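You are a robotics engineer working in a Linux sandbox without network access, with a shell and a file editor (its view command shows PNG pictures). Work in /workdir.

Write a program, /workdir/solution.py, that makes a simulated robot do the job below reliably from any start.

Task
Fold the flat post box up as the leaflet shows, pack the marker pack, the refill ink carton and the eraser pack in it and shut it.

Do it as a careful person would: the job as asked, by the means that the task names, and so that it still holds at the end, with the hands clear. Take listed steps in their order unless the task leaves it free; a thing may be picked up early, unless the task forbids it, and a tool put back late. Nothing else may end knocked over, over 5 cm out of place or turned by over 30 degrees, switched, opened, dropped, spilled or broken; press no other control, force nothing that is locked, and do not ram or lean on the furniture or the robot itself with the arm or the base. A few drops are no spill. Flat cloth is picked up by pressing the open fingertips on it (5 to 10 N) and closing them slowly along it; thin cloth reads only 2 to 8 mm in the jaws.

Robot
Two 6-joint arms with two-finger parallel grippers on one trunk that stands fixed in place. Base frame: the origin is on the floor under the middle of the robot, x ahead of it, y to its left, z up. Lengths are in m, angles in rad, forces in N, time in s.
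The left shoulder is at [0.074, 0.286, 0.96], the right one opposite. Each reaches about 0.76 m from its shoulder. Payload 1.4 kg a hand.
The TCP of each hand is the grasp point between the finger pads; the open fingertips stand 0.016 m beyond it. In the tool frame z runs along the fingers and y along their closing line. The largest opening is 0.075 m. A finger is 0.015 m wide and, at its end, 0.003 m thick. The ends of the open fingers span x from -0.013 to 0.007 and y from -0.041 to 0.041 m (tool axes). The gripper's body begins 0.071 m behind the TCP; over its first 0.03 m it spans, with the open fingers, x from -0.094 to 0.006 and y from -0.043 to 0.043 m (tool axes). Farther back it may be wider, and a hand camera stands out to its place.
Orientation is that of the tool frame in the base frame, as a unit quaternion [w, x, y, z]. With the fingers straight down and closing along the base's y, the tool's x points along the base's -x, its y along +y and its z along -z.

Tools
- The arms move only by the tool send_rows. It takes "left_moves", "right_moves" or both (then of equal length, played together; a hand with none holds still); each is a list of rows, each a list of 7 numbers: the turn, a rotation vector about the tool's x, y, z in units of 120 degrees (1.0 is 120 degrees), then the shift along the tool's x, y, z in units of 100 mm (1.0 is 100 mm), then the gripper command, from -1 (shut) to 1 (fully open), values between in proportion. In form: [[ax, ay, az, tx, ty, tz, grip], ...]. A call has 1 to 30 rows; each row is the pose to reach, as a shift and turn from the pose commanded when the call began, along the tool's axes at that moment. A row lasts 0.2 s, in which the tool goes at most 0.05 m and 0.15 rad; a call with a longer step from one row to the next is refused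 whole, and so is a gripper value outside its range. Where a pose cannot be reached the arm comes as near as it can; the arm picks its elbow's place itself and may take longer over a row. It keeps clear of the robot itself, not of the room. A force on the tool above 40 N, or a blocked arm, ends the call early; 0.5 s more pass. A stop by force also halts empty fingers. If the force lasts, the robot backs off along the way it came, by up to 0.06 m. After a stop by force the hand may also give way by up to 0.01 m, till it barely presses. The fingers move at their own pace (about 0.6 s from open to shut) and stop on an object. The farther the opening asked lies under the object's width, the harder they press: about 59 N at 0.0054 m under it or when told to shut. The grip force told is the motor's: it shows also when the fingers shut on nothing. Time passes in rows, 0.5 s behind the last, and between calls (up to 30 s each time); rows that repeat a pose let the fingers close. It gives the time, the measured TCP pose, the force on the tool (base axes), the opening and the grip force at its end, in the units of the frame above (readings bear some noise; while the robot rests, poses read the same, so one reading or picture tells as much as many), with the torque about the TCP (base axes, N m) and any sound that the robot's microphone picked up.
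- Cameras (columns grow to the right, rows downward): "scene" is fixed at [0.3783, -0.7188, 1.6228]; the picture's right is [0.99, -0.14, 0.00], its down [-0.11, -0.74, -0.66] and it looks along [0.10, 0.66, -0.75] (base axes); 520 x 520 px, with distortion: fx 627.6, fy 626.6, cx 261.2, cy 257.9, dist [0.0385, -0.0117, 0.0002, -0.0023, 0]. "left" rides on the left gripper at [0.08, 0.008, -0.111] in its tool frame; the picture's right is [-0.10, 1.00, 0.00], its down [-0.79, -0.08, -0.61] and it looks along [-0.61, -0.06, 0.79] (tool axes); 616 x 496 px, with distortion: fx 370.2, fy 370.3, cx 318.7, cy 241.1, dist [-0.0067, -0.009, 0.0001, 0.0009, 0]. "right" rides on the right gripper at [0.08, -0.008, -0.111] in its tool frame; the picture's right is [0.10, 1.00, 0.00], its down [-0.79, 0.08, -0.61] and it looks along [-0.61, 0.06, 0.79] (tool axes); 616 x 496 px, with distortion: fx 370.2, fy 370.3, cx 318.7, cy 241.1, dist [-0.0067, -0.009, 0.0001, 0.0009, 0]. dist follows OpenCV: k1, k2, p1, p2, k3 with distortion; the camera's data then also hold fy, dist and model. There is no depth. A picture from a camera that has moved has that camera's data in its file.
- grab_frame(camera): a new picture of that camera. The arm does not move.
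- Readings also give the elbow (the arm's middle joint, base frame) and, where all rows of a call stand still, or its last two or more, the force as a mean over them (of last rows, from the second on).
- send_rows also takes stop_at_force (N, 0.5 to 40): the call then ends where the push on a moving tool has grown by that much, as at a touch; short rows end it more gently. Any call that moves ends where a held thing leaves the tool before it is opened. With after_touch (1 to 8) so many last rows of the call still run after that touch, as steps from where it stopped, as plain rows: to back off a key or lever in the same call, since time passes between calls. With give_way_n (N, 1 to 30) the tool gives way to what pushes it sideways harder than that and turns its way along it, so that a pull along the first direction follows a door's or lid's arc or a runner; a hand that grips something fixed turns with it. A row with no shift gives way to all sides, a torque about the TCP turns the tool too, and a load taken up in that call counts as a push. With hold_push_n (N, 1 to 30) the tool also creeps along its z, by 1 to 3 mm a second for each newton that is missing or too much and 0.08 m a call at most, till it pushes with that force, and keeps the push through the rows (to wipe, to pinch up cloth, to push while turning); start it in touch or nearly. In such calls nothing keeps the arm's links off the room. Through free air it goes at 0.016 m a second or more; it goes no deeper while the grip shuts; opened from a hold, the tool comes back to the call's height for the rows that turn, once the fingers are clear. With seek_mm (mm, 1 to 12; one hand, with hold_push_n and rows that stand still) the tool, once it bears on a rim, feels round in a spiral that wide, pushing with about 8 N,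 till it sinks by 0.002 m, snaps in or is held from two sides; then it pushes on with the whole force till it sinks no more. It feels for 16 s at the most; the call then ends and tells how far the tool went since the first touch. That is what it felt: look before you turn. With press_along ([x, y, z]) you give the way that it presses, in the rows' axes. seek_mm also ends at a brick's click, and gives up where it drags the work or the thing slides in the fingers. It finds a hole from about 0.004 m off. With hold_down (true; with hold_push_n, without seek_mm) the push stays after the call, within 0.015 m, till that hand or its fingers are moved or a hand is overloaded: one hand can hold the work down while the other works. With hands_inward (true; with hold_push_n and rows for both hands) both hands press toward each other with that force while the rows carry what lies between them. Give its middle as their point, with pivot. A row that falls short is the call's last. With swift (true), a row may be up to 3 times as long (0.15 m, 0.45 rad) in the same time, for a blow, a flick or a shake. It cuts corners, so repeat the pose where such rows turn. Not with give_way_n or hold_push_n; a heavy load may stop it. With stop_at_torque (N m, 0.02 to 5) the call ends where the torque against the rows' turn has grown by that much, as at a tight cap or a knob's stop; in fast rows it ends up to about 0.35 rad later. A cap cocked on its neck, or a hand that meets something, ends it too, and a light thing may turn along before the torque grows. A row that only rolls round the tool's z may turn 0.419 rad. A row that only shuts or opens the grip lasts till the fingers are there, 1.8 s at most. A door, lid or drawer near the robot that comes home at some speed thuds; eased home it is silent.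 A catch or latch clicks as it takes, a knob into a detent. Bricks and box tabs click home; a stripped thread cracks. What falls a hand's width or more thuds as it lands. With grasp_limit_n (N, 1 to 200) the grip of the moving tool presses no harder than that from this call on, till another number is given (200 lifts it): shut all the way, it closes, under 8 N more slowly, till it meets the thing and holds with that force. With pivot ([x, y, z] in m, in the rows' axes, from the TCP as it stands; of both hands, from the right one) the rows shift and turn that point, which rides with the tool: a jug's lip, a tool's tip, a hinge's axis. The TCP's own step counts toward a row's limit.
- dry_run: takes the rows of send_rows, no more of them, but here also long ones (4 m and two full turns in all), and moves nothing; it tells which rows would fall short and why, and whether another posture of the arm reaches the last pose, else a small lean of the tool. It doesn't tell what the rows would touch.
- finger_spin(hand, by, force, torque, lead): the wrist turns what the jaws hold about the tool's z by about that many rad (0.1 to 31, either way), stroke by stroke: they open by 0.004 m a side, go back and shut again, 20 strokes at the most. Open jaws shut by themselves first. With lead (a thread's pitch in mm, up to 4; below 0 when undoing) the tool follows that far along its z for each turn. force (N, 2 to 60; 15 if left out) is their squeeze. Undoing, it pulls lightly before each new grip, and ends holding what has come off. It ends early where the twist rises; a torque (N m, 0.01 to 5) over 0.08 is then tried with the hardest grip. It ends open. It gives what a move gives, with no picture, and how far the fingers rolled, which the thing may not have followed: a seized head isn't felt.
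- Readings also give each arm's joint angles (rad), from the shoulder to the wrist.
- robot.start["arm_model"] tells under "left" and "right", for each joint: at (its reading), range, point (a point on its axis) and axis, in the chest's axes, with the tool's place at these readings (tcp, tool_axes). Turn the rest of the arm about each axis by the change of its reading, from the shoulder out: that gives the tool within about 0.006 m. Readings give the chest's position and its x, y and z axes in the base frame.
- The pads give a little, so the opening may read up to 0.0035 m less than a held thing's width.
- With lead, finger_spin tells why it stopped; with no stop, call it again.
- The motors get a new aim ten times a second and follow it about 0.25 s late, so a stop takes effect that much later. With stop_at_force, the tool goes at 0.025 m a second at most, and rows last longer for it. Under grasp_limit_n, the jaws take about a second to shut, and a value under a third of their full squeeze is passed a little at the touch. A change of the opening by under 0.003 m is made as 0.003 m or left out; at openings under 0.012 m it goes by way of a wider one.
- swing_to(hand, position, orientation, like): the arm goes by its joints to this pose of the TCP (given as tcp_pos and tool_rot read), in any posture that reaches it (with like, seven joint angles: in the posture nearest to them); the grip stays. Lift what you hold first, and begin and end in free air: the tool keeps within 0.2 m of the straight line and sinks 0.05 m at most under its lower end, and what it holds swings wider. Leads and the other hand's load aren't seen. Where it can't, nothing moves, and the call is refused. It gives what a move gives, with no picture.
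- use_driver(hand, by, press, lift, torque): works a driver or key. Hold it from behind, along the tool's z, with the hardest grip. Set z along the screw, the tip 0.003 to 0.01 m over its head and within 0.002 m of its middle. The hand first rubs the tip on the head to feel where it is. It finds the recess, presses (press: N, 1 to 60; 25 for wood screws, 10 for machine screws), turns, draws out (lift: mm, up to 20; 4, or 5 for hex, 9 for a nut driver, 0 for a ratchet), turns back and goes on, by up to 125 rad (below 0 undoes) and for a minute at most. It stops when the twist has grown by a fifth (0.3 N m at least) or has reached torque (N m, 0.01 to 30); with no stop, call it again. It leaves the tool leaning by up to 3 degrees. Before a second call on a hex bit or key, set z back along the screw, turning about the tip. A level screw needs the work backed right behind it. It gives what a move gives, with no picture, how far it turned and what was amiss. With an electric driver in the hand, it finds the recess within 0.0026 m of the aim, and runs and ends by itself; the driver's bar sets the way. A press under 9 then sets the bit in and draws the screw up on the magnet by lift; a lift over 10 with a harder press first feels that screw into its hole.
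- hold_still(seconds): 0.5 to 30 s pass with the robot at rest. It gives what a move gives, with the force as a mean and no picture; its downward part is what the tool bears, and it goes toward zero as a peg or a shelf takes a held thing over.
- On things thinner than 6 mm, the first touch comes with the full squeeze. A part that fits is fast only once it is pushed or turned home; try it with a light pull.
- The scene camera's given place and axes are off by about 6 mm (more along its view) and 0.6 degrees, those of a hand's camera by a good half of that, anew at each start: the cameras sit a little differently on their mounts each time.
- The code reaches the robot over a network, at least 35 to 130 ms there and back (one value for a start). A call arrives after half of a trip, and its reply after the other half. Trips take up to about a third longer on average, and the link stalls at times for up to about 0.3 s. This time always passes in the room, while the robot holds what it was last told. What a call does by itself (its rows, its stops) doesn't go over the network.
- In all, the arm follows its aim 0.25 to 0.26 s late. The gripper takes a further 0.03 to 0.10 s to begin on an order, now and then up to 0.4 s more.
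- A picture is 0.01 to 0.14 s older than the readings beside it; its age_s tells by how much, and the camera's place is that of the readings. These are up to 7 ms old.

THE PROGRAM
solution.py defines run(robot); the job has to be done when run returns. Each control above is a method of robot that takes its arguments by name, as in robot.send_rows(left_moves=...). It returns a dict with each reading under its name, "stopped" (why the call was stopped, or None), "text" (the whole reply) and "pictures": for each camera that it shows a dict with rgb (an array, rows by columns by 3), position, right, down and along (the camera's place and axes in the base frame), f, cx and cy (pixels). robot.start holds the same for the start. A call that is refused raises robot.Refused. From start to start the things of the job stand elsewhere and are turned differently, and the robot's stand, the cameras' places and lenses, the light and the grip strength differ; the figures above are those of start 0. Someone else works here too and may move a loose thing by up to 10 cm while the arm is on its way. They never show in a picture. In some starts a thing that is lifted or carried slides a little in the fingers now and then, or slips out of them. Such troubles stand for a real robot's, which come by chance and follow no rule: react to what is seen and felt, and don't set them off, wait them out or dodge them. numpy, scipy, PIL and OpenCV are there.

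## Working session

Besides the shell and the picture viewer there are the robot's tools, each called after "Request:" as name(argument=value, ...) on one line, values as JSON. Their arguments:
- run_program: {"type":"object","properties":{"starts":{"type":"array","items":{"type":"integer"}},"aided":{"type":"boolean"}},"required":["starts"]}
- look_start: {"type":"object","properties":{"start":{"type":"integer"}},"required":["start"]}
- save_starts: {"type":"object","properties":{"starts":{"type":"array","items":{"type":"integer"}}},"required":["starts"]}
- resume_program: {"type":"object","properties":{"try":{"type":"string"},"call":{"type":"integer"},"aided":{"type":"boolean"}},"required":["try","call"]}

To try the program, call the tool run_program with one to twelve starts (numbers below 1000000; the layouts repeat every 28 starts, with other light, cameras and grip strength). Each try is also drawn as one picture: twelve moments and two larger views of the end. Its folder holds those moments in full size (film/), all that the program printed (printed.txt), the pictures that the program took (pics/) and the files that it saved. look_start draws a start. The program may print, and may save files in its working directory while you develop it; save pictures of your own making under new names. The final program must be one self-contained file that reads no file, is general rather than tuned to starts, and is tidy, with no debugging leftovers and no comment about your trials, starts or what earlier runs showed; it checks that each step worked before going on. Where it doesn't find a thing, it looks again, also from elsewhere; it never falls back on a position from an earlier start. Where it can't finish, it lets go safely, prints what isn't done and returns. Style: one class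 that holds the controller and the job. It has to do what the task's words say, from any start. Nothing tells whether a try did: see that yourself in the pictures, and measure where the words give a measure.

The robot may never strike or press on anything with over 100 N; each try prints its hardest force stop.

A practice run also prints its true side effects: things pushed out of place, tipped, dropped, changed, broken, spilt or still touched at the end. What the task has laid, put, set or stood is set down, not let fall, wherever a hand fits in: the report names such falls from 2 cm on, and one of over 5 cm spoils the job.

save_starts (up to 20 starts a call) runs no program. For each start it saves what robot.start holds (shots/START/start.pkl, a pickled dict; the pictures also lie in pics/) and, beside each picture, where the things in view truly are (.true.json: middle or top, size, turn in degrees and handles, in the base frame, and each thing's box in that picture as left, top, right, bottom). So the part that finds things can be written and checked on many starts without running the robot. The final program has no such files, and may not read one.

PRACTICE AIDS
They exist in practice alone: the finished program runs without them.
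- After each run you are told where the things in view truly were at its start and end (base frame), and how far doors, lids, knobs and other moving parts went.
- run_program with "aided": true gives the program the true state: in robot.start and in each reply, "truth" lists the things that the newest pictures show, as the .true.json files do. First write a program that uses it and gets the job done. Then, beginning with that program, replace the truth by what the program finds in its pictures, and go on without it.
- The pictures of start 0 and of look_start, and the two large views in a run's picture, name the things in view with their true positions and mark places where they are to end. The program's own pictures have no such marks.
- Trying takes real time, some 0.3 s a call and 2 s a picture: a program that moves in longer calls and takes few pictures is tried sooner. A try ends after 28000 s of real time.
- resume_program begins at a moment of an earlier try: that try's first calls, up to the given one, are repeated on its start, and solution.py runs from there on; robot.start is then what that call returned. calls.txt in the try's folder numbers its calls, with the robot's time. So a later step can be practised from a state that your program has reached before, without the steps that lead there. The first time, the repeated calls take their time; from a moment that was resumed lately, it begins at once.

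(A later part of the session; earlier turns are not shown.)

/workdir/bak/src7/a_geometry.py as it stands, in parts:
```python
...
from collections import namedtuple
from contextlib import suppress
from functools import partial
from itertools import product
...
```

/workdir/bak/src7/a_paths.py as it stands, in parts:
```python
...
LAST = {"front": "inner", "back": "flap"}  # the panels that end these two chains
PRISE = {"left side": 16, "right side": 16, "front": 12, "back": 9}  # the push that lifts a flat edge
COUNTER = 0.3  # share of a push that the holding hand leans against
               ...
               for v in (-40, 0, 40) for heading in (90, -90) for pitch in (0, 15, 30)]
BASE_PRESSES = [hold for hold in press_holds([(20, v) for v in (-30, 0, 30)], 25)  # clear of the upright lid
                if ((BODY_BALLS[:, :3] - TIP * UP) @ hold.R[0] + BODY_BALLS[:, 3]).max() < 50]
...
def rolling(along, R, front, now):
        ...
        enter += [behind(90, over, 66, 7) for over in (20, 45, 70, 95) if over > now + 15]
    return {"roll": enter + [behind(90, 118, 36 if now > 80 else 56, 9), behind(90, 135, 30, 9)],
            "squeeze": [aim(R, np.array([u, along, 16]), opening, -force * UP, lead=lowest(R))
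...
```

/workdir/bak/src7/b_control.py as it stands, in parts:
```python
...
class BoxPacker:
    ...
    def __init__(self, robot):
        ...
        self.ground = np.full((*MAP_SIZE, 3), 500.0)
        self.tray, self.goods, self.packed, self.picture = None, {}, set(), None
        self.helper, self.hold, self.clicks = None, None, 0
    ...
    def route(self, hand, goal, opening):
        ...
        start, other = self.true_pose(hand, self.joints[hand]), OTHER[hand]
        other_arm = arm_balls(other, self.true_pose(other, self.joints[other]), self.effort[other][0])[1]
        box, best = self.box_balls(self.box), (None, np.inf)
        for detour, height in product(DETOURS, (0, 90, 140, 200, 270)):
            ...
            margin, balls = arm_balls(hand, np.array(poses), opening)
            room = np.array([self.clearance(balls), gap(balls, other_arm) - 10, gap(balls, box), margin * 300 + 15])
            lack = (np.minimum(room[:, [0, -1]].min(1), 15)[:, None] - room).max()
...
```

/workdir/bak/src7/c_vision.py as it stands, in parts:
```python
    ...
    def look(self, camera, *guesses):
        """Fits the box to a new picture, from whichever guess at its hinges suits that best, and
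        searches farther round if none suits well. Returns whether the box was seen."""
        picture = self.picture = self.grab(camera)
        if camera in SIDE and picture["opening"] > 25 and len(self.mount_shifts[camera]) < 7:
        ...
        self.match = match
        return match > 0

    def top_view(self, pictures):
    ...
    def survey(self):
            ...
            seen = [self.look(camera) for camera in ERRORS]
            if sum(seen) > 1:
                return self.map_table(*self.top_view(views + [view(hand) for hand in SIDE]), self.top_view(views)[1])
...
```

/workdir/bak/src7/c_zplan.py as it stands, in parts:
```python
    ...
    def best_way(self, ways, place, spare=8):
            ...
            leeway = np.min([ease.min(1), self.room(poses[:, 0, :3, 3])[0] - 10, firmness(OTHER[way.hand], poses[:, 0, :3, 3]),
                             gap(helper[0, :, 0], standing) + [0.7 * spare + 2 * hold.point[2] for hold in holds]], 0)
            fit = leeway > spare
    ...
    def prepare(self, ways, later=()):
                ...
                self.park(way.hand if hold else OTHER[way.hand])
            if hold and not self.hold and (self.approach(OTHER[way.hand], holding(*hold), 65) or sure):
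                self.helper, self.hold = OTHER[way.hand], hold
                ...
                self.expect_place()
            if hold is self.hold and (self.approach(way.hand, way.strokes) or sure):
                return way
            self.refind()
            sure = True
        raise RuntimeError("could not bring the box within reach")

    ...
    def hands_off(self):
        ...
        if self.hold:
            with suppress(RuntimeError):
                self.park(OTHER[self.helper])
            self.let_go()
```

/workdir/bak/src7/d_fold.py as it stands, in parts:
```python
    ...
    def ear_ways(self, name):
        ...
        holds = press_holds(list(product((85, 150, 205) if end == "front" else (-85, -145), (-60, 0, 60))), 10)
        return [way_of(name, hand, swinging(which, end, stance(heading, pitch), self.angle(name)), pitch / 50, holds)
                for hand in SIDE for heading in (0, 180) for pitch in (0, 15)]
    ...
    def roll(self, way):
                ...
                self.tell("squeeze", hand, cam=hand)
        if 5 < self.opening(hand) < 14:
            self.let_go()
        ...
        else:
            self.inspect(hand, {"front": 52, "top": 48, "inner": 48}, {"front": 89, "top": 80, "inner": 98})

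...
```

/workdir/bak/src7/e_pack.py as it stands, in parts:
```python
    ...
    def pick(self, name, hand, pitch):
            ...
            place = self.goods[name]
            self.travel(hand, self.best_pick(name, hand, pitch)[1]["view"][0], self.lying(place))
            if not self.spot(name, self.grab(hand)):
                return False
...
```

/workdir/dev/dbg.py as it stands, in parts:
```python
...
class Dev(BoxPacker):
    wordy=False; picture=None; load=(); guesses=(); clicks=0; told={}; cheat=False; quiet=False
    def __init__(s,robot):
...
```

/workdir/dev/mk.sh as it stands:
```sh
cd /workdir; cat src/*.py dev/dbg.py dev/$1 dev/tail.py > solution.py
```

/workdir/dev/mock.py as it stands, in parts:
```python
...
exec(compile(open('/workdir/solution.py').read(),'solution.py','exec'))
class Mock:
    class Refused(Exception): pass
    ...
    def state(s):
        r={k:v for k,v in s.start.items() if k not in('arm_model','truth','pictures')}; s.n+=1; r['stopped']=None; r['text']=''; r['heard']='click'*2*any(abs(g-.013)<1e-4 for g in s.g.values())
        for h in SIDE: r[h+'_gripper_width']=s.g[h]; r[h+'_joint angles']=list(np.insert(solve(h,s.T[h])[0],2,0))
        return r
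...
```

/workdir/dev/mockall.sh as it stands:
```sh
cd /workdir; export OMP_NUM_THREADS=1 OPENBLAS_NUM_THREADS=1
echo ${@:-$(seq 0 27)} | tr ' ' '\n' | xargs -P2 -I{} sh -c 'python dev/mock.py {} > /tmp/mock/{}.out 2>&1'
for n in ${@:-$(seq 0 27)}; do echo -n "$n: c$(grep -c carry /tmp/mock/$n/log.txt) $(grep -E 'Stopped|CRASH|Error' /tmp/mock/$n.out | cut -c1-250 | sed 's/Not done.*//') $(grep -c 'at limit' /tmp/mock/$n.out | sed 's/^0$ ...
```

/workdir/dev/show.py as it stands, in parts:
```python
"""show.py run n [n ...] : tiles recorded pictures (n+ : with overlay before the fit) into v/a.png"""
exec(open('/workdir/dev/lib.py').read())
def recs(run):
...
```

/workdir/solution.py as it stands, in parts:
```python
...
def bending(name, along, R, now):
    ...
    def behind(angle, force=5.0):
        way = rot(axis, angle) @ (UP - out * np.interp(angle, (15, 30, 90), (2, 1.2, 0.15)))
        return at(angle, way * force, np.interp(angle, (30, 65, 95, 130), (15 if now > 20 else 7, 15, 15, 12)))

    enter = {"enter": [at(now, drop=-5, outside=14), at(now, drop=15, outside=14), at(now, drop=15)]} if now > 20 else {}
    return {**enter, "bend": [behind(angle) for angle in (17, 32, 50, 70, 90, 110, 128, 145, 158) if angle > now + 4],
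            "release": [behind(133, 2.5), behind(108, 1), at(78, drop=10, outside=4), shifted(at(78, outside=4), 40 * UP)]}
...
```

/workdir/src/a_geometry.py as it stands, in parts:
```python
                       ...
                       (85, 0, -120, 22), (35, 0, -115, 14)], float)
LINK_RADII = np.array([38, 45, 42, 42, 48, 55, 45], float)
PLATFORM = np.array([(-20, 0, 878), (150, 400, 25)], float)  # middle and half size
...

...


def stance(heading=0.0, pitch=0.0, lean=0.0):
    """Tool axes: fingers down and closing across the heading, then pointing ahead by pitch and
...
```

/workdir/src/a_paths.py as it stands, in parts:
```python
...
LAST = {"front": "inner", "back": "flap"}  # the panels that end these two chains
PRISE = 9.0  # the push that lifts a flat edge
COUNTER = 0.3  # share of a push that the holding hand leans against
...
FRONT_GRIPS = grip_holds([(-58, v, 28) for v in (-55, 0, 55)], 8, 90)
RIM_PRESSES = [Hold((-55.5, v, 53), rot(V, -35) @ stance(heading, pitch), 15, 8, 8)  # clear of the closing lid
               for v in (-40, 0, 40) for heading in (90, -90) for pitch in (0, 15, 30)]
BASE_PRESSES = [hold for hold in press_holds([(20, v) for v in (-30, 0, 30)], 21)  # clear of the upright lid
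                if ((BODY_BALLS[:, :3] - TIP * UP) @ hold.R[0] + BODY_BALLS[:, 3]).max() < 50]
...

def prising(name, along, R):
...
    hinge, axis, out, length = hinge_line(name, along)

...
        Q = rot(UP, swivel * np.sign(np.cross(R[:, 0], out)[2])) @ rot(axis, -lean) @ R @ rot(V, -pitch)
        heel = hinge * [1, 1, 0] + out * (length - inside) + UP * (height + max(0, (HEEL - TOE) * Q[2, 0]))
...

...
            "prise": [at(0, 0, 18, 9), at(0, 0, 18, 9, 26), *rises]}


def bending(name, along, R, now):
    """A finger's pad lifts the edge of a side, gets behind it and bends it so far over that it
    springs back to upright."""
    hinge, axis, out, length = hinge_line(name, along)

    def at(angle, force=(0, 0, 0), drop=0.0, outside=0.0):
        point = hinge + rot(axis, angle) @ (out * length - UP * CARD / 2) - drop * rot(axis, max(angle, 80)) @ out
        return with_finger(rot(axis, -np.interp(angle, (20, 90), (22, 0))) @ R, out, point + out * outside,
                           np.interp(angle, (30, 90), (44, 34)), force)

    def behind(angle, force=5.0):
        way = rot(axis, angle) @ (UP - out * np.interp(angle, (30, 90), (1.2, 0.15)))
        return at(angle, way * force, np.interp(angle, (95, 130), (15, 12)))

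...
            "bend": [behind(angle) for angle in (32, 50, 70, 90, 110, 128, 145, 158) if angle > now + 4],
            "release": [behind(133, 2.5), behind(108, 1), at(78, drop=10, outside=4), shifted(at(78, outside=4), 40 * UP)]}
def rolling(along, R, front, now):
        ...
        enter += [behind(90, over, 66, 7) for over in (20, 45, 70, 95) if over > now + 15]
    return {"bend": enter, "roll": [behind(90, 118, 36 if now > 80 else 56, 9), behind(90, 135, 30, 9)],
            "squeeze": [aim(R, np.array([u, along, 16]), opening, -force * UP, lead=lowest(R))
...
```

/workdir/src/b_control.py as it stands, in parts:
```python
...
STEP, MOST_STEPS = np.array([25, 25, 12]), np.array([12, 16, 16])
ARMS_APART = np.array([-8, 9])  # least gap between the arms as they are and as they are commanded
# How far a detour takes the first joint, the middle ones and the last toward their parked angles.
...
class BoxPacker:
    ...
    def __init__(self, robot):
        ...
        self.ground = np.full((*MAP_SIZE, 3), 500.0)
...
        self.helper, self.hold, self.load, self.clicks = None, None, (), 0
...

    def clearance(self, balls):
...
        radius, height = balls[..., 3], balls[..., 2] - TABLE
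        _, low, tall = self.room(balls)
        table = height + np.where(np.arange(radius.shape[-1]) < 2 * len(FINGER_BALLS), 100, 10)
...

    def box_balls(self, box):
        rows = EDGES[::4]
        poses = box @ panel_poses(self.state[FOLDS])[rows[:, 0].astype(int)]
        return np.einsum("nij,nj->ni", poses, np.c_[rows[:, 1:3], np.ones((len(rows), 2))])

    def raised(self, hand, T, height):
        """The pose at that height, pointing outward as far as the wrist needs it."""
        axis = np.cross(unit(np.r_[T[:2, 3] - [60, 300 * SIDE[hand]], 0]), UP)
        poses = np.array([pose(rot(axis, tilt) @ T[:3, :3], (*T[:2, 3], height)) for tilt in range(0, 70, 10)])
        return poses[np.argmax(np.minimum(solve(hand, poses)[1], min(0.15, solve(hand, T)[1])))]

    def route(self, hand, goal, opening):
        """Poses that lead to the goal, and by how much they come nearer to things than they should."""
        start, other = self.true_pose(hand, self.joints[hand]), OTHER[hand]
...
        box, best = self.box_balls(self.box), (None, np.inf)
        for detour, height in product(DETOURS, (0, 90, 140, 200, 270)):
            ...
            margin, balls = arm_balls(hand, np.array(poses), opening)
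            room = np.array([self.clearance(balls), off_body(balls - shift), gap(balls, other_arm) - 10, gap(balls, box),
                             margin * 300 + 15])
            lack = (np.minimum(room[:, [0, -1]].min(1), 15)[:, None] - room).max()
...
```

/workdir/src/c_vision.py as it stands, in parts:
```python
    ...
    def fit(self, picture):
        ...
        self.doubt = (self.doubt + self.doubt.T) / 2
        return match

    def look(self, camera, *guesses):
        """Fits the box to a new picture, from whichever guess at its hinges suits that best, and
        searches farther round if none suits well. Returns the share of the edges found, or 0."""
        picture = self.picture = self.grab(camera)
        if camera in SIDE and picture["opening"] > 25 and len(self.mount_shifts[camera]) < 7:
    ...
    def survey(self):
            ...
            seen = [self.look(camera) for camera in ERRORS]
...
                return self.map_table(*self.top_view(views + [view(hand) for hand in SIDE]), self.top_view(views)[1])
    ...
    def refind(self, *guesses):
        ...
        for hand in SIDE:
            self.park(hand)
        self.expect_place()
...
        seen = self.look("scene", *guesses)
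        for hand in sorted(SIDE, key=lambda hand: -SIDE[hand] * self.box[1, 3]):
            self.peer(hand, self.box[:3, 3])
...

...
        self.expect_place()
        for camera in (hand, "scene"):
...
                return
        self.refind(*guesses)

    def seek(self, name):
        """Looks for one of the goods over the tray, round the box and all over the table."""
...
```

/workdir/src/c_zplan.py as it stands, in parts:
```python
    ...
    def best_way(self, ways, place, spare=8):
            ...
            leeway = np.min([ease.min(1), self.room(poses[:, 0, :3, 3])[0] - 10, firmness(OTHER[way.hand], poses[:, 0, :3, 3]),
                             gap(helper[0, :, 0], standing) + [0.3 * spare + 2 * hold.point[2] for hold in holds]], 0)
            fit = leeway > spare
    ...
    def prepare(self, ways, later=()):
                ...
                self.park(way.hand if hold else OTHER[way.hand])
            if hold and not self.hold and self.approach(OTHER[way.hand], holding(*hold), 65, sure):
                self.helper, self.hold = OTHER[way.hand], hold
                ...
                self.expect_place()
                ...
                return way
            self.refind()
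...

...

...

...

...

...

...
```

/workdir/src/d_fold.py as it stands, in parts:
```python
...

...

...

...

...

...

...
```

View /workdir/v/a.png

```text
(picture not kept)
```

```bash
cd /workdir && cat > /tmp/e.py <<'EOF'
import sys; sys.path.insert(0,'/workdir/dev')
from ed import *
put('src/a_paths.py','''
def prising(name, along, R):
    """A finger's heel slides along the table against the edge of a flat panel. As the finger rocks
    onto its toe it takes the edge up; then it swivels under it and rises till the crease gives."""
    hinge, axis, out, length = hinge_line(name, along)

    def at(inside, height, push, down, pitch=0, swivel=8, lean=11):
        Q = rot(UP, swivel * np.sign(np.cross(R[:, 0], out)[2])) @ rot(axis, -lean) @ R @ rot(V, -pitch)
        heel = hinge * [1, 1, 0] + out * (length - inside) + UP * (height + max(0, (HEEL - TOE) * Q[2, 0]))
        return aim(Q, heel - 22 * Q[:, 1] * np.sign(Q[:, 1] @ out), 44, -push * out - down * UP, heel, HEEL)

    rises = [at(3 + 0.7 * height ** 2 / length, height, np.interp(height, (20, 35, 100), (18, 13, 6)),
                np.interp(height, (0, 15), (8, -150 / length)), 26, -10, 24) for height in length * np.array([0, 0.15, 0.4, 0.7])]
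    return {"push": [at(-7, 5, 0, 0), at(-7, 0, 0, 3), at(0, 0, 11, 4), at(0, 0, 18, 9)],
            "prise": [at(0, 0, 18, 9), at(0, 0, 18, 9, 26), *rises],
            "release": [shifted(rises[-1], 12 * out + height * UP) for height in (0, 50)]}

def swinging(which, end, R):
    """Sweeps an ear between the fingers, pinches it and turns it round its corner, nearly up to its side."""
    away, inward = (-U if end == "front" else U), -SIDE[which] * V

    def turned(angle, opening, height=31, far=46, aside=0):
        Q = rot(np.cross(away, inward), angle)
        return aim(Q @ R, 58.3 * away - 91.5 * inward + Q @ (away * far - inward * aside) + height * UP, opening, lead=lowest(R))

    return {"grip": [turned(26, OPEN, far=11, aside=6), turned(26, 44, far=32), turned(26, 16), turned(26, 0), turned(26, 0)],
            "swing": [turned(angle, 0) for angle in np.linspace(26, 163, 12)] + [turned(163, 0)],
            "release": [turned(angle, 0) for angle in np.linspace(163, 90, 5)]
            + [turned(90, 24), turned(90, 24), turned(90, 24, 75)]}
''')
sub('src/a_paths.py','''PRISE = {"left side": 16, "right side": 16, "front": 12, "back": 9}  # the push''','PRISE = 9.0  # the push',
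'np.interp(angle, (15, 30, 90), (2, 1.2, 0.15))','np.interp(angle, (30, 90), (1.2, 0.15))',
'np.interp(angle, (30, 65, 95, 130), (15 if now > 20 else 7, 15, 15, 12))','np.interp(angle, (95, 130), (15, 12))',
'''    enter = {"enter": [at(now, drop=-5, outside=14), at(now, drop=15, outside=14), at(now, drop=15)]} if now > 20 else {}
    return {**enter, "bend": [behind(angle) for angle in (17, 32, 50,''','''    return {"enter": [at(now, drop=-5, outside=14), at(now, drop=15, outside=14), at(now, drop=15)],
            "bend": [behind(angle) for angle in (32, 50,''',
'''    return {"roll": enter + [behind(90, 118,''','''    return {"bend": enter, "roll": [behind(90, 118,''',
'for v in (-30, 0, 30)], 25)','for v in (-30, 0, 30)], 21)')
put('src/d_fold.py','''
    def flat_ways(self, name):
        """Ways to raise a side, the front or the back. An edge that lies on the table is prised up first."""
        ways, last = [], LAST.get(name, name)
        for along in {"front": (-20, 20), "back": (-40, 0, 40)}.get(name, (-30, 0, 30)):
            hinge, axis, out, length = hinge_line(name, along)
            flat = apply(self.panel(last), hinge + out * length)[2] < (11 if name in LAST else 18)
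            holds = BASE_PRESSES if name == "back" else press_holds(
                [hinge + axis * a - out * i for a in (-20, 0, 20) for i in ((70, 90) if name == "front" else (125, 150))], 22)
            for heading, pitch in product(np.degrees(np.arctan2(axis[1], axis[0])) + [0, 180], (8, 24, 40)):
                if name in LAST:
                    strokes = (lifting if name == "back" else erecting)(along, stance(heading, pitch), *self.chain(last))
                else:
                    strokes = bending(name, along, stance(heading, pitch), 50 if flat else self.angle(name))
                if flat:
                    first = prising(name, along, stance(heading))
                    strokes = {**first, **{key: path for key, path in strokes.items() if key != "enter"}}
                ways += [way_of(name, hand, strokes, abs(pitch - 20) / 100 + abs(along) / 200, holds) for hand in SIDE]
        return ways

    def fold(self, way, hinges, *outcomes):
        """Does a step and looks which outcome it had, if any; the first one is the wanted one."""
        through = self.perform(way.hand, way.strokes)
        self.inspect(way.hand, hinges[-1], *(dict(zip(hinges, angles)) for angles in (*outcomes, ())[::1 if through else -1]))
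        if not through:
            self.hands_off()

    def fold_side(self, way):
        ears = [name for name in HINGES if PANELS[name][0] == way.name]
        self.fold(way, [*ears, way.name], (-15, -15, 80), (0, 0, 35))

    def fold_end(self, way):
        hinges = [hinge for hinge in HINGES if carries(hinge, LAST[way.name])]
        if "prise" in way.strokes:
            strokes = {key: way.strokes[key] for key in ("push", "prise")}
            strokes["release"] = [shifted(strokes["prise"][-1], height * UP) for height in (0, 50)]
            self.fold(way._replace(strokes=strokes), hinges, (10, 10, 5), (35, 25, 5))
        else:
            self.fold(way, hinges, (45, 15, 8) if way.name == "front" else (8, 10, 50), self.chain(hinges[-1]) + 10)
''')
sub('src/a_paths.py','''26), *rises],
            "release": [shifted(rises[-1], 12 * out + height * UP) for height in (0, 50)]}''','26), *rises]}')
sub('src/d_fold.py','stance(heading, pitch), self.angle(name)), pitch / 50','stance(heading, pitch)), pitch / 50',
'''        self.work(hand, way.strokes["roll"], 8)
        self.tell("roll", hand, cam=hand)
        for lower in (0, 5, 8):
            if self.opening(hand) > 12:
''','''        over = self.bend(hand, way.strokes["bend"], 50) and self.work(hand, way.strokes["roll"], 8)
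        self.extra[hand] *= 0
        self.tell("roll", hand, cam=hand)
        for lower in (0, 5, 8):
            if over and self.opening(hand) > 12 and self.fingertips(hand)[0] > -70:
''','        if 5 < self.opening(hand) < 14:','        if 5 < self.opening(hand) < 14 and np.abs(self.fingertips(hand)[::2] - (-58, 16)).max() < 18:',
'''            self.inspect(hand, {"front": 52, "top": 48, "inner": 48}, {"front": 89, "top": 80, "inner": 98})''',
'''            outcomes = (52, 40, 55), (52, 10, 15), (89, 80, 98)
            self.refind(*(dict(zip(("front", "top", "inner"), angles)) for angles in outcomes))''',
'''        self.travel(helper, tuck["enter"][0])
''','''        if not self.travel(helper, tuck["enter"][0]):
            return False
''')
put('src/c_zplan.py','''
    def perform(self, hand, strokes):
        """Runs the strokes from the hover and leaves the hand in free air. Returns whether all went well."""
        through = self.move({hand: [shifted(next(iter(strokes.values()))[0], 6 * UP)]})
        for key, path in strokes.items():
            if key == "prise":
                # The jaws' motor bears half of the push, and tells it without the friction of the arm.
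                share = np.clip(PRISE / (2 * self.reading[hand + "_grip_force"] + 0.1), 0.8, 1.25)
                path = [(T, np.r_[effort[0], share * effort[1:]]) for T, effort in path]
            through = through and (self.bend(hand, path) if key == "bend" else self.work(hand, path, PACE.get(key, 12)))
            through = through and (key != "grip" or self.opening(hand) > 0.8)
            self.tell(key, hand, cam=hand)
            if not through:
                self.retreat(hand)
                break
        self.settle(hand)
        return through

    def bend(self, hand, path, most=75.0):
        """Follows a path against a stiff crease. Returns whether there was no stop."""
        return all(self.work(hand, [point], 8) and self.insist(hand, 4 if point is path[-1] else 2 * point[1][1:].any(), most)
                   for point in path)

    def ease(self, hand, poses, forces, opening):
        """Room to the joints' limits and to things for tool poses, and the balls of the arm as it
        is and as it is commanded."""
        errors = self.state[ERRORS[hand]]
        poses, offsets = pose(p=(*-errors[6:8], 0)) @ poses, np.radians(errors[:6])
        margin, balls = arm_balls(hand, poses, opening, offsets)
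        led_margin, led_balls = arm_balls(hand, led(hand, poses, forces, offsets), opening) if np.any(forces) else (margin, balls)
        room = np.minimum(300 * np.minimum(margin, led_margin) - 10, np.minimum(off_body(balls), off_body(led_balls)))
        balls = balls + (*errors[6:8], 0, 0)
        return np.minimum(room, self.clearance(balls)), np.array([balls, led_balls])

    def approach(self, hand, strokes, height=HOVER, blind=False):
        """Hovers over the start of the strokes and looks. Returns whether the hand got there and
        the box is where it was."""
        hover, place = shifted(next(iter(strokes.values()))[0], UP * height), self.state[PLACE].copy()
        if not (self.travel(hand, hover) and (self.look(hand) or blind)) or np.abs(self.state[PLACE] - place).max() > 30:
            return False
        arrived = self.move({hand: [hover]}, step=6)
        self.settle(hand)
        return arrived

    def hands_off(self):
        """The hands leave in the reverse order of their coming, so that neither is in the other's way."""
        if self.hold:
            self.park(OTHER[self.helper])
            self.let_go()
''')
sub('src/c_zplan.py','(self.approach(OTHER[way.hand], holding(*hold), 65) or sure)','self.approach(OTHER[way.hand], holding(*hold), 65, sure)',
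'(self.approach(way.hand, way.strokes) or sure)','self.approach(way.hand, way.strokes, blind=sure)',
'''            sure = True
''','''            sure, spare = True, spare + 8 * sure
''','[0.7 * spare + 2 * hold.point[2] for hold in holds]','[0.3 * spare + 2 * hold.point[2] for hold in holds]')
sub('src/a_geometry.py','''def stance(''','''def off_body(balls):
    """How far the balls are outside the margin that the robot keeps round its platform."""
    distances = np.linalg.norm(np.maximum(np.abs(balls[..., :3] - PLATFORM[0]) - PLATFORM[1], 0), axis=-1)
    return (distances - balls[..., 3]).min(-1) - 34


def stance(''')
put('src/b_control.py','''
    def clearance(self, balls):
        """Distance from the table and what stands about."""
        radius, height = balls[..., 3], balls[..., 2] - TABLE
        _, low, tall = self.room(balls)
        table = height + np.where(np.arange(radius.shape[-1]) < 2 * len(FINGER_BALLS), 100, 10)
        return (np.min([table, tall + height / 5, np.hypot(low, np.maximum(height - 25, 0))], 0) - radius).min(-1)

    def travel(self, hand, waypoint, frame=None):
        """Goes to a waypoint through free air. Returns whether the hand got there."""
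        goal, opening = (self.box if frame is None else frame) @ waypoint[0], waypoint[1][0]
        before = self.effort[hand][0]
        poses, lack = self.route(hand, goal, max(opening, before))
        if lack > 5 and not self.hold and frame is not None and self.route(OTHER[hand], forward(OTHER[hand], PARKED)[0], OPEN)[1] < 5:
            self.park(OTHER[hand])
            poses, lack = self.route(hand, goal, max(opening, before))
        if lack > 15:
            self.log("NO WAY", hand, round(lack))
            return False
        poses[-1:] = [blend(poses[-2], goal, f) for f in (0.55, 0.85, 1)]
        arrived = self.play({hand: [(self.motor_angles(hand, T), np.r_[opening if i else before, np.zeros(6)])
                                    for i, T in enumerate(poses[1:])]})
        self.settle(hand)
        return arrived
''')
sub('src/b_control.py','''        other_arm = arm_balls(other, self.true_pose(other, self.joints[other]), self.effort[other][0])[1]
''','''        shift = np.r_[self.state[ERRORS[hand]][6:8], 0, 0]
        other_arm = np.vstack([arm_balls(other, self.true_pose(other, self.joints[other]), self.effort[other][0])[1],
                               arm_balls(other, self.sent[other], self.effort[other][0])[1] + shift + (0, 0, 0, 8)])
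''','''np.array([self.clearance(balls), gap(balls, other_arm) - 10, gap(balls, box), margin * 300 + 15])''',
'''np.array([self.clearance(balls), off_body(balls - shift), gap(balls, other_arm) - 10, gap(balls, box),
                             margin * 300 + 15])''','self.tray, self.goods, self.packed, self.picture = None, {}, set(), None',
'self.tray, self.goods, self.packed, self.picture, self.guesses = None, {}, set(), None, ()')
sub('src/e_pack.py','''            with suppress(RuntimeError):
                self.park(hand)''','            self.park(hand)','''            self.travel(hand, self.best_pick(name, hand, pitch)[1]["view"][0], self.lying(place))
            if not self.spot(name, self.grab(hand)):''','''            view = self.best_pick(name, hand, pitch)[1]["view"][0]
            if not self.travel(hand, view, self.lying(place)) or not self.spot(name, self.grab(hand)):''')
sub('src/a_geometry.py','from contextlib import suppress\n','')
sub('dev/dbg.py','load=();','load=(); guesses=();')
put('src/c_vision.py','''
    def inspect(self, hand, panel, *guesses):
        """Looks at what a step has made of a panel's hinges; from elsewhere too if that stays in doubt."""
        hinges, self.guesses = CARRIED[NAMES.index(panel)], list(filter(None, guesses))
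        self.expect_place()
        for camera in (hand, "scene"):
            if self.look(camera, *guesses) > 0.55 and hinges @ self.doubt[FOLDS, FOLDS] @ hinges < 36:
                return
        self.refind(*guesses)
''')
sub('src/c_vision.py','''        seen = self.look("scene", *guesses)
''','''        guesses = guesses or ({}, *self.guesses)
        seen = self.look("scene", *guesses)
''','        return match > 0\n','        return match\n','Returns whether the box was seen."""\n        picture = self.picture','Returns the share of the edges found, or 0."""\n        picture = self.picture','if sum(seen) > 1:','if np.count_nonzero(seen) > 1:')
sub('src/d_fold.py','''            act(way)
''','''            act(way)
        self.guesses = ()
''')
EOF
python /tmp/e.py; cat > /tmp/s.py <<'EOF'
exec(open('/workdir/dev/show.py').read())
S=loadall('/workdir/runs/076_start6/state.pkl')
for x in S:
    if x['vars']['n'] in(147,149,150,151,153,158):
        b=BoxPacker.__new__(BoxPacker); b.__dict__.update(x['vars']); A,B=[arm_balls(h,b.true_pose(h,x['q'][h]),b.effort[h][0])[1] for h in SIDE]
        D=np.linalg.norm(A[:,None,:3]-B[None,:,:3],axis=-1)-A[:,None,3]-B[None,:,3]
        print(b.n,D.min().round(),np.unravel_index(D.argmin(),D.shape),gap(*[arm_balls(h,b.true_pose(h,b.joints[h]),b.effort[h][0])[1] for h in SIDE]).round())
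EOF
python /tmp/s.py | sed 's/np.int64//g'
```

```text
147 15.0 ((16), (17)) 16.0
149 9.0 ((16), (17)) 6.0
150 9.0 ((16), (17)) 6.0
151 6.0 ((16), (16)) -4.0
153 6.0 ((16), (13)) -4.0
158 0.0 ((16), (13)) -11.0
```

```bash
cd /workdir && sed -i 's/LINK_RADII = np.array(\[38,/LINK_RADII = np.array([43,/' src/a_geometry.py && sed -i 's/np.array(\[-8, 9\])/np.array([-3, 8])/' src/b_control.py && sh dev/mk.sh x.py; time sh dev/mockall.sh 1 2 4 6 7 17 21 24 0 8 14 26
```

```text
1: c3 Stopped: failed with the inner.  | 2: c9  | 4: c9  | 6: c2 Stopped: failed with the inner.  | 7: c3 Stopped: found no place where the arms reach the front.  | 17: c10  | 21: c2 Stopped: found no place where the arms reach the front.  | 24: c4 Stopped: failed with the inner.  | 0: c5 Stopped: failed with the inner.  | 8: c8  | 14: c11  | 26: c12  | 
real	2m50.913s
user	5m12.898s
sys	0m14.086s
```

```bash
cd /workdir && cat dev/feas.py | head -30; cat /tmp/mock/7/log.txt | tail -5 | cut -c1-150
```

```text
"""feas.py step [edge leaflet]: at which places a step can be done (rows x, columns heading; count over y)"""
exec(open('/workdir/dev/lib.py').read())
def bench(edge=200,leaflet=680):
    b=BoxPacker.__new__(BoxPacker); b.state=np.zeros(47); b.doubt=np.eye(47); b.hold=b.helper=None
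    G=np.dstack(np.meshgrid(*[np.arange(n) for n in MAP_SIZE],indexing='ij'))*CELL+MAP_CORNER; tall=np.maximum(leaflet-G[...,0],0)
    b.ground=np.dstack([G[...,0]-edge,tall,tall]); return b
def setup(b,step):
    A={}; b.state[FOLDS]=0
    order=[('side',{'left side':85,'right side':85},lambda:b.flat_ways('left side')),('ear',{n:85 for n in NAMES if 'ear' in n},lambda:b.ear_ways('left front ear')),
     ('front',dict(front=44,top=25,inner=4),lambda:b.flat_ways('front')),('roll',dict(front=90,top=84,inner=95),lambda:b.roll_ways('inner')),
     ('back',dict(back=6,lid=8,flap=57),lambda:b.flat_ways('back')),('wing',{'left wing':88,'right wing':88},lambda:b.wing_ways('left wing')),('shut',{},lambda:b.shut_ways())]
    for k,a,f in order:
        if k==step: return f()
        b.expect_folds(1,**a)
if __name__=='__main__' and sys.argv[0].endswith('feas.py'):
    b=bench(*map(float,sys.argv[2:]))
    for step in sys.argv[1].split(','):
        W=setup(b,step); print(step,'     -180        -90         0           90')
        for x in range(300,541,70):
            print(x,'    ',' '.join(str(sum(b.best_way(W,(x,y,h),16)[0] is not None for y in (0,100,200) if b.footing(on_table(x,y,h)[None])[0]>15) or '.') for h in range(-180,180,15)))
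way left front ear left [ 0.  0. -1.] [205 -60] [-0.4  0.3 -0.9]
124 == left front ear
way right front ear left [-0.  0. -1.]
131 == right front ear
Stopped: found no place where the arms reach the front. Not done: folding the walls, folding the lid's flap and wings, packing the goods, shutting the
```

```bash
cd /workdir && export OMP_NUM_THREADS=1; (python dev/feas.py side,front > /tmp/f1 &) ; time python dev/feas.py back,roll,shut; sleep 20; cat /tmp/f1
```

```text
back      -180        -90         0           90
300      . . . . . . . . . . . . . . . . . . . . . . . .
370      . . . . . 2 3 3 2 . . . . . . . 2 3 3 . . . . .
440      . . . . 2 3 3 2 . . . . . . . . . 2 2 2 2 . . .
510      . . . 1 2 3 3 . . . . . . . . . . . 2 2 2 2 . .
roll      -180        -90         0           90
300      1 . . . . . . . . . . . . . . . . . . . . . . .
370      2 3 3 3 2 2 . . . . . . . . . . . . . 3 3 3 3 2
440      . . 2 2 2 1 . . . . . . . . . . . . 2 3 3 3 2 .
510      . . . 1 . . . . . . . . . . . . . . . . 1 2 . .
shut      -180        -90         0           90
300      . . . . . . 3 . . . . . . . . . . . 2 . . . . .
370      . . . . . 3 3 3 3 . . . . . . . 2 2 3 3 . . . .
440      . . . 2 3 3 3 3 3 . . . . . . . 1 2 3 3 3 . . .
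510      . . . 2 2 2 2 2 . . . . . . . . . 2 2 2 2 1 . .
side      -180        -90         0           90
300      . . . . . . 2 . . . . . . . . . . . . . . . . .
370      3 2 2 2 . . . 2 2 3 3 3 3 3 . . 1 . . . 3 1 . 3
440      2 2 1 . . . . . . . . . . . . . 3 3 1 2 2 2 2 2
510      . . . . . . . . . . . . . . . . . . . . . . . .
front      -180        -90         0           90
300      . . . . . . . . . . . . . . . . . . . . . . . .
370      . . . 2 3 3 3 2 . . . . . . . . . 2 3 3 2 1 . .
440      . . . . 2 3 3 3 3 . . . . . . . 1 2 2 2 . . . .
510      . . . . . . 2 . . . . . . . . . . . 1 . . . . .
real	0m43.219s
user	0m41.946s
sys	0m1.083s
```

```bash
cd /workdir && cat > /tmp/e.py <<'EOF'
import sys; sys.path.insert(0,'/workdir/dev')
from ed import *
sub('dev/mock.py',"list(np.insert(solve(h,s.T[h])[0],2,0))","list(np.insert(B[0].joints[h] if B else solve(h,s.T[h])[0],2,0))","class Mock:","B=[]; _begin=begin\ndef begin(r): B.append(_begin(r)); return B[0]\nclass Mock:",
"    run(m);","    run(m); pickle.dump(B[0].vars(),open('end.pkl','wb'));")
EOF
python /tmp/e.py; sh dev/mockall.sh 7 21; cat > /tmp/s.py <<'EOF'
exec(open('/workdir/dev/show.py').read())
ims=[]
for n in (7,21):
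    b=BoxPacker.__new__(BoxPacker); b.__dict__.update(pickle.load(open('/tmp/mock/%d/end.pkl'%n,'rb'))); print(b.state[PLACE],b.footing(b.box[None]),[int(b.leeway(h,b.box[None])[0]) for h in b.handles()[0]])
    im=np.dstack([(b.ground[...,0]<0)*255,(b.ground[...,1]==0)*255,stamp([p[3] for p in PANELS.values()],b.state[PLACE])*255]).astype('u1'); ims.append(im[::-1,::-1])
tile(ims,2,(555,360))
EOF
python /tmp/s.py; grep carry /tmp/mock/{7,21}/log.txt
```

```text
7: c3 Stopped: found no place where the arms reach the front.  21| 21: c2 Stopped: found no place where the arms reach the front.  14| [412.7 388.2 -76.1] [50.] [50, 69, 69, 38, 49, 67, 70, 40, 59, 96, 99, -17, 59, 96, 99, -15, -113, -116, -115, -119, -119, -116, -116, -112, -140, -279, -392, 0, -532, -397, -285, -163]
[377.  375.9 259.7] [46.8] [59, 70, 22, -47, 34, 76, 83, 70, 59, 16, -56, -140, 59, 82, 79, 67, -51, -54, -53, -59, -58, -54, -56, -50, -4, -8, -7, -13, -12, -8, -9, -3]
/tmp/mock/7/log.txt:carry to [413. 238.  32.] left 16 0 
/tmp/mock/7/log.txt:carry to [388. 263.  56.] left 16 0 
/tmp/mock/7/log.txt:carry to [413. 388. -76.] left 16 0 
/tmp/mock/21/log.txt:carry to [352. 251. 104.] left 16 0 
/tmp/mock/21/log.txt:carry to [377. 376. 260.] left 16 0 
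```

View /workdir/v/a.png

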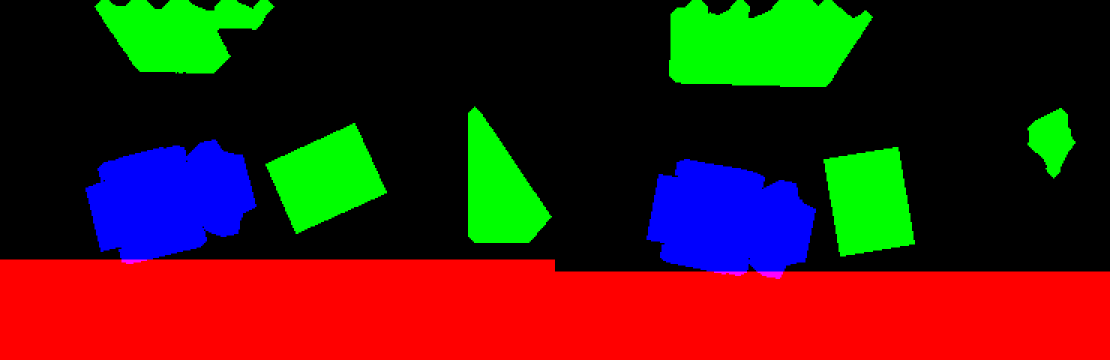

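```bash
cd /workdir && cat > /tmp/e.py <<'EOF'
import sys; sys.path.insert(0,'/workdir/dev')
from ed import *
sub('dev/mock.py',"B[0].joints[h] if B else","B[0].joints[h] if B and B[0].effort[h][1:].any() else")
sub('src/a_paths.py','RIM_PRESSES =','''SIDE_GRIPS = grip_holds([(u, 92 * s, 25) for u in (-15, 15) for s in SIDE.values()], 18)
RIM_PRESSES =''')
sub('src/d_fold.py','abs(along) / 200, holds) for hand in SIDE]','abs(along) / 200, holds + SIDE_GRIPS * (name in LAST))\n                         for hand in SIDE]')
EOF
python /tmp/e.py; sh dev/mk.sh x.py; sh dev/mockall.sh 7 21 1 6 24 0; grep -E "way (front|back)" /tmp/mock/{7,21,1,6}/log.txt | cut -c10-
```

```text
7: c3 Stopped: found no place where the arms reach the front.  | 21: c2 Stopped: found no place where the arms reach the front.  | 1: c6  | 6: c5  | 24: c10  | 0: c9  | /1/log.txt:way front right [ 0.2  0.  -1. ] [ 15 -92] [-0.4  0.  -0.9]
/1/log.txt:way front right [ 0.6 -0.4 -0.7]
/1/log.txt:way back left [-0.2  0.  -1. ] [-15  92] [ 0.3  0.  -0.9]
/1/log.txt:way back left [-0.6 -0.1 -0.8]
/6/log.txt:way front right [ 0.2  0.  -1. ] [ 15 -92] [-0.6  0.  -0.8]
/6/log.txt:way front right [ 0.6 -0.4 -0.7]
/6/log.txt:way back left [-0.2  0.  -1. ] [-15  92] [ 0.3  0.  -0.9]
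/6/log.txt:way back left [-0.6 -0.1 -0.8]
```

```bash
cd /workdir && cat > /tmp/s.py <<'EOF'
exec(open('/workdir/dev/show.py').read())
for n in (7,):
    b=BoxPacker.__new__(BoxPacker); b.__dict__.update(pickle.load(open('/tmp/mock/%d/end.pkl'%n,'rb'))); W=b.flat_ways('front'); print(b.tray)
    for h in range(-180,180,20):
        best=[]
        for x,y in product(range(320,560,40),range(160,460,30)):
            B=on_table(x,y,h)
            if b.footing(B[None])[0]>15:
                best.append((max([s for s in (-60,-30,-10,3,16) if b.best_way(W,(x,y,h),s)[0]],default=-99),int(max(b.rate(w,B)[0] for w in W)),x,y))
        print(h,sorted(best)[::-1][:2])
EOF
time OMP_NUM_THREADS=1 python /tmp/s.py
```

```text
[482.  -71.5 114.2]
-180 [(-99, -213, 360, 430), (-99, -213, 360, 400)]
-160 [(-99, -192, 400, 190), (-99, -204, 400, 220)]
-140 [(-99, -117, 400, 250), (-99, -138, 400, 280)]
-120 [(-99, -63, 400, 310), (-99, -89, 440, 310)]
-100 [(-30, 31, 400, 340), (-99, 16, 400, 370)]
-80 [(-60, 40, 400, 370), (-99, 40, 480, 370)]
-60 [(-60, 25, 400, 370), (-99, 53, 520, 400)]
-40 [(-10, 53, 520, 250), (-30, -4, 400, 340)]
-20 [(-60, -11, 480, 310), (-60, -15, 440, 340)]
0 [(-60, -42, 480, 310), (-60, -42, 480, 250)]
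20 [(-30, -6, 480, 220), (-60, -10, 480, 250)]
40 [(-30, -23, 400, 190), (-60, 18, 480, 250)]
60 [(-60, 14, 440, 250), (-60, 11, 400, 280)]
80 [(-60, 22, 440, 310), (-60, 17, 400, 310)]
100 [(-60, 26, 400, 340), (-60, 10, 400, 310)]
120 [(-60, 18, 400, 340), (-60, -51, 400, 310)]
140 [(-99, -70, 400, 430), (-99, -89, 400, 400)]
160 [(-99, -185, 400, 430), (-99, -196, 400, 400)]
real	2m7.963s
user	2m6.146s
sys	0m1.800s
```

```bash
cd /workdir; cat > /tmp/s.py <<'EOF'
exec(open('/workdir/dev/show.py').read())
b=BoxPacker.__new__(BoxPacker); b.__dict__.update(pickle.load(open('/tmp/mock/7/end.pkl','rb'))); W=b.flat_ways('front')
for pl in ((440,310,85),(380,310,90),(380,280,70),(380,250,50),(380,340,-95)):
  B=on_table(*pl); print(pl,b.footing(B[None]))
  for hand in SIDE:
    w=max([w for w in W if w.hand==hand],key=lambda w:b.rate(w,B)[0]); K,F,O=w.keys; F=F@B[:3,:3].T; m,bl=arm_balls(hand,B@K,O); lm,lb=arm_balls(hand,led(hand,B@K,F,0),O)
    print(' ',hand,len(K),*['%s %d@%d'%(t,v.min(),v.argmin()) for t,v in (('joint',300*m-10),('led',300*lm-10),('body',off_body(lb)),('clear',b.clearance(bl)))],solve(hand,(B@K)[m.argmin()])[0])
EOF
python /tmp/s.py
```

```text
(440, 310, 85) [54.4]
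  left 15 joint 144@8 led 144@0 body 37@14 clear 15@8 [0.8 0.8 1.9 0.2 2.6 0.3]
  right 15 joint -168@12 led -19@0 body -7@2 clear 15@8 [1.1 1.4 0.2 1.3 2.2 1.1]
(380, 310, 90) [30.]
  left 15 joint 141@8 led 147@0 body 28@14 clear 12@8 [0.8 0.9 1.8 0.5 2.6 0.5]
  right 15 joint -117@12 led -19@0 body -11@14 clear 22@8 [1.2 1.4 0.2 1.3 2.2 1.1]
(380, 280, 70) [14.]
  left 15 joint 177@9 led 175@4 body 15@3 clear 9@8 [0.9 0.8 2.  0.5 2.5 0.4]
  right 15 joint -154@12 led -19@12 body -12@8 clear 21@8 [1.1 1.4 0.2 1.5 2.3 1.5]
(380, 250, 50) [14.]
  left 15 joint 120@4 led 109@4 body -28@8 clear 41@2 [ 0.9  0.3  2.6 -0.3  1.9 -0.2]
  right 15 joint -108@12 led -19@12 body -7@8 clear 5@8 [ 1.   1.4  0.2  1.5  0.9 -1.5]
(380, 340, -95) [22.]
  left 15 joint 93@0 led 93@0 body 41@8 clear 40@8 [-0.5  0.8  1.3  1.1  1.4 -0.7]
  right 15 joint -836@8 led -151@8 body -56@14 clear 40@8 [1.3 1.6 0.2 2.  2.4 1.4]
```

```bash
cd /workdir && cat > /tmp/s.py <<'EOF'
exec(open('/workdir/dev/show.py').read())
best=np.full(23,999.); G=[]
for f in sorted(glob.glob('/workdir/runs/0[4-9]*/state.pkl')):
    for x in loadall(f):
        v=x['vars']; B={}
        for h in SIDE:
            B[h]=arm_balls(h,v['sent'][h],v['effort'][h][0])[1]
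            best=np.minimum(best,np.linalg.norm(np.maximum(np.abs(B[h][:,:3]-PLATFORM[0])-PLATFORM[1],0),axis=-1)-B[h][:,3])
        G.append(gap(*B.values()))
print(best.round(), np.unique(np.round(G))[:12])
EOF
python /tmp/s.py
cat > /tmp/e.py <<'EOF'
import sys; sys.path.insert(0,'/workdir/dev')
from ed import *
put('src/d_fold.py','''
    def flat_ways(self, name, flat=True):
        """Ways to raise a side, the front or the back. An edge that lies on the table is prised up first."""
        ways, last = [], LAST.get(name, name)
        for along in {"front": (-20, 20), "back": (-40, 0, 40)}.get(name, (-30, 0, 30)):
            hinge, axis, out, length = hinge_line(name, along)
            flat = flat and apply(self.panel(last), hinge + out * length)[2] < (11 if name in LAST else 18)
            depths = {"front": (50, 70, 90), "back": (45, 65)}.get(name, (125, 150))
            holds = press_holds([hinge + axis * a - out * depth for a in (-20, 0, 20) for depth in depths], 22)
            holds += SIDE_GRIPS * (name in LAST)
            for heading, pitch in product(np.degrees(np.arctan2(axis[1], axis[0])) + [0, 180], (8, 24, 40)):
                R, strokes = stance(heading, pitch), prising(name, along, stance(heading)) if flat else {}
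                if name not in LAST:
                    strokes.update(list(bending(name, along, R, 50 if flat else self.angle(name)).items())[int(flat):])
                elif not flat:
                    strokes = (lifting if name == "back" else erecting)(along, R, *self.chain(last))
                elif pitch != 24:
                    continue
                ways += [way_of(name, hand, strokes, abs(pitch - 20) / 100 + abs(along) / 200, holds) for hand in SIDE]
        return ways

    def fold_end(self, way):
        hinges = [hinge for hinge in HINGES if carries(hinge, LAST[way.name])]
        if "prise" in way.strokes:
            way.strokes["release"] = [shifted(way.strokes["prise"][-1], height * UP) for height in (0, 50)]
            self.fold(way, hinges, (10, 10, 5), (35, 25, 5))
        else:
            self.fold(way, hinges, (45, 15, 8) if way.name == "front" else (8, 10, 50), self.chain(hinges[-1]) + 10)
''')
sub('src/d_fold.py','def flat_ways(self, name, flat=True)','def flat_ways(self, name)','flat = flat and apply','flat = apply')
EOF
python /tmp/e.py; sh dev/mk.sh x.py; sh dev/mockall.sh 7 21; grep -E "carry|way (front|back)" /tmp/mock/{7,21}/log.txt | cut -c10-
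```

```text
[54. 42. 29. 46. 11. 83. 62. 29. 69. 11. 50. 12. 53. 43. 15. 46. 62. 32. 33. 30. 50. 40. 28.] [-29. -28. -17. -16. -15. -13. -10.  -9.  -8.  -7.  -6.  -4.]
7: c11  | 21: c8  | /7/log.txt:carry to [413. 238.  32.] left 16 0 
/7/log.txt:carry to [388. 263.  56.] left 16 0 
/7/log.txt:carry to [413. 388. -76.] left 16 0 
/7/log.txt:carry to [413. 238.  44.] left 16 0 
/7/log.txt:way front right [ 0.2 -0.  -1. ] [15 92] [-0.4  0.  -0.9]
/7/log.txt:carry to [413. 288.  80.] left 8 41 [388. 263. 116.]
/7/log.txt:carry to [388. 263. 116.] left 8 28 
/7/log.txt:way front right [ 0.5 -0.6 -0.6] [ 15 -92] [-0.6  0.  -0.8]
/7/log.txt:carry to [438. 213.  92.] left 16 0 
/7/log.txt:way back left [-0.2  0.  -1. ] [-15  92] [ 0.6  0.  -0.8]
/7/log.txt:way back left [-0.6 -0.4 -0.7]
/7/log.txt:carry to [388. 238.  20.] left 16 1 
/7/log.txt:carry to [513. 213. 140.] left 8 4 
/7/log.txt:carry to [388. 188. 152.] left 16 0 
/7/log.txt:carry to [438. 213. 116.] left 16 0 
/21/log.txt:carry to [352. 251. 104.] left 16 0 
/21/log.txt:carry to [377. 376. 260.] left 16 0 
/21/log.txt:carry to [352. 251. 200.] left 16 0 
/21/log.txt:way front left [ 0.2 -0.  -1. ] [15 92] [-0.6  0.  -0.8]
/21/log.txt:carry to [352. 276. 140.] left 16 2 
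/21/log.txt:way front right [ 0.5 -0.6 -0.6] [ 15 -92] [-0.6  0.  -0.8]
/21/log.txt:carry to [402. 251.  92.] left 16 0 
/21/log.txt:way back left [-0.2  0.  -1. ] [-15  92] [ 0.6  0.  -0.8]
/21/log.txt:way back left [-0.6 -0.4 -0.7]
/21/log.txt:carry to [377. 251.  20.] left 16 1 
/21/log.txt:carry to [502. 201. 140.] left 8 6 
/21/log.txt:carry to [452. 201. 116.] left 16 0 
```

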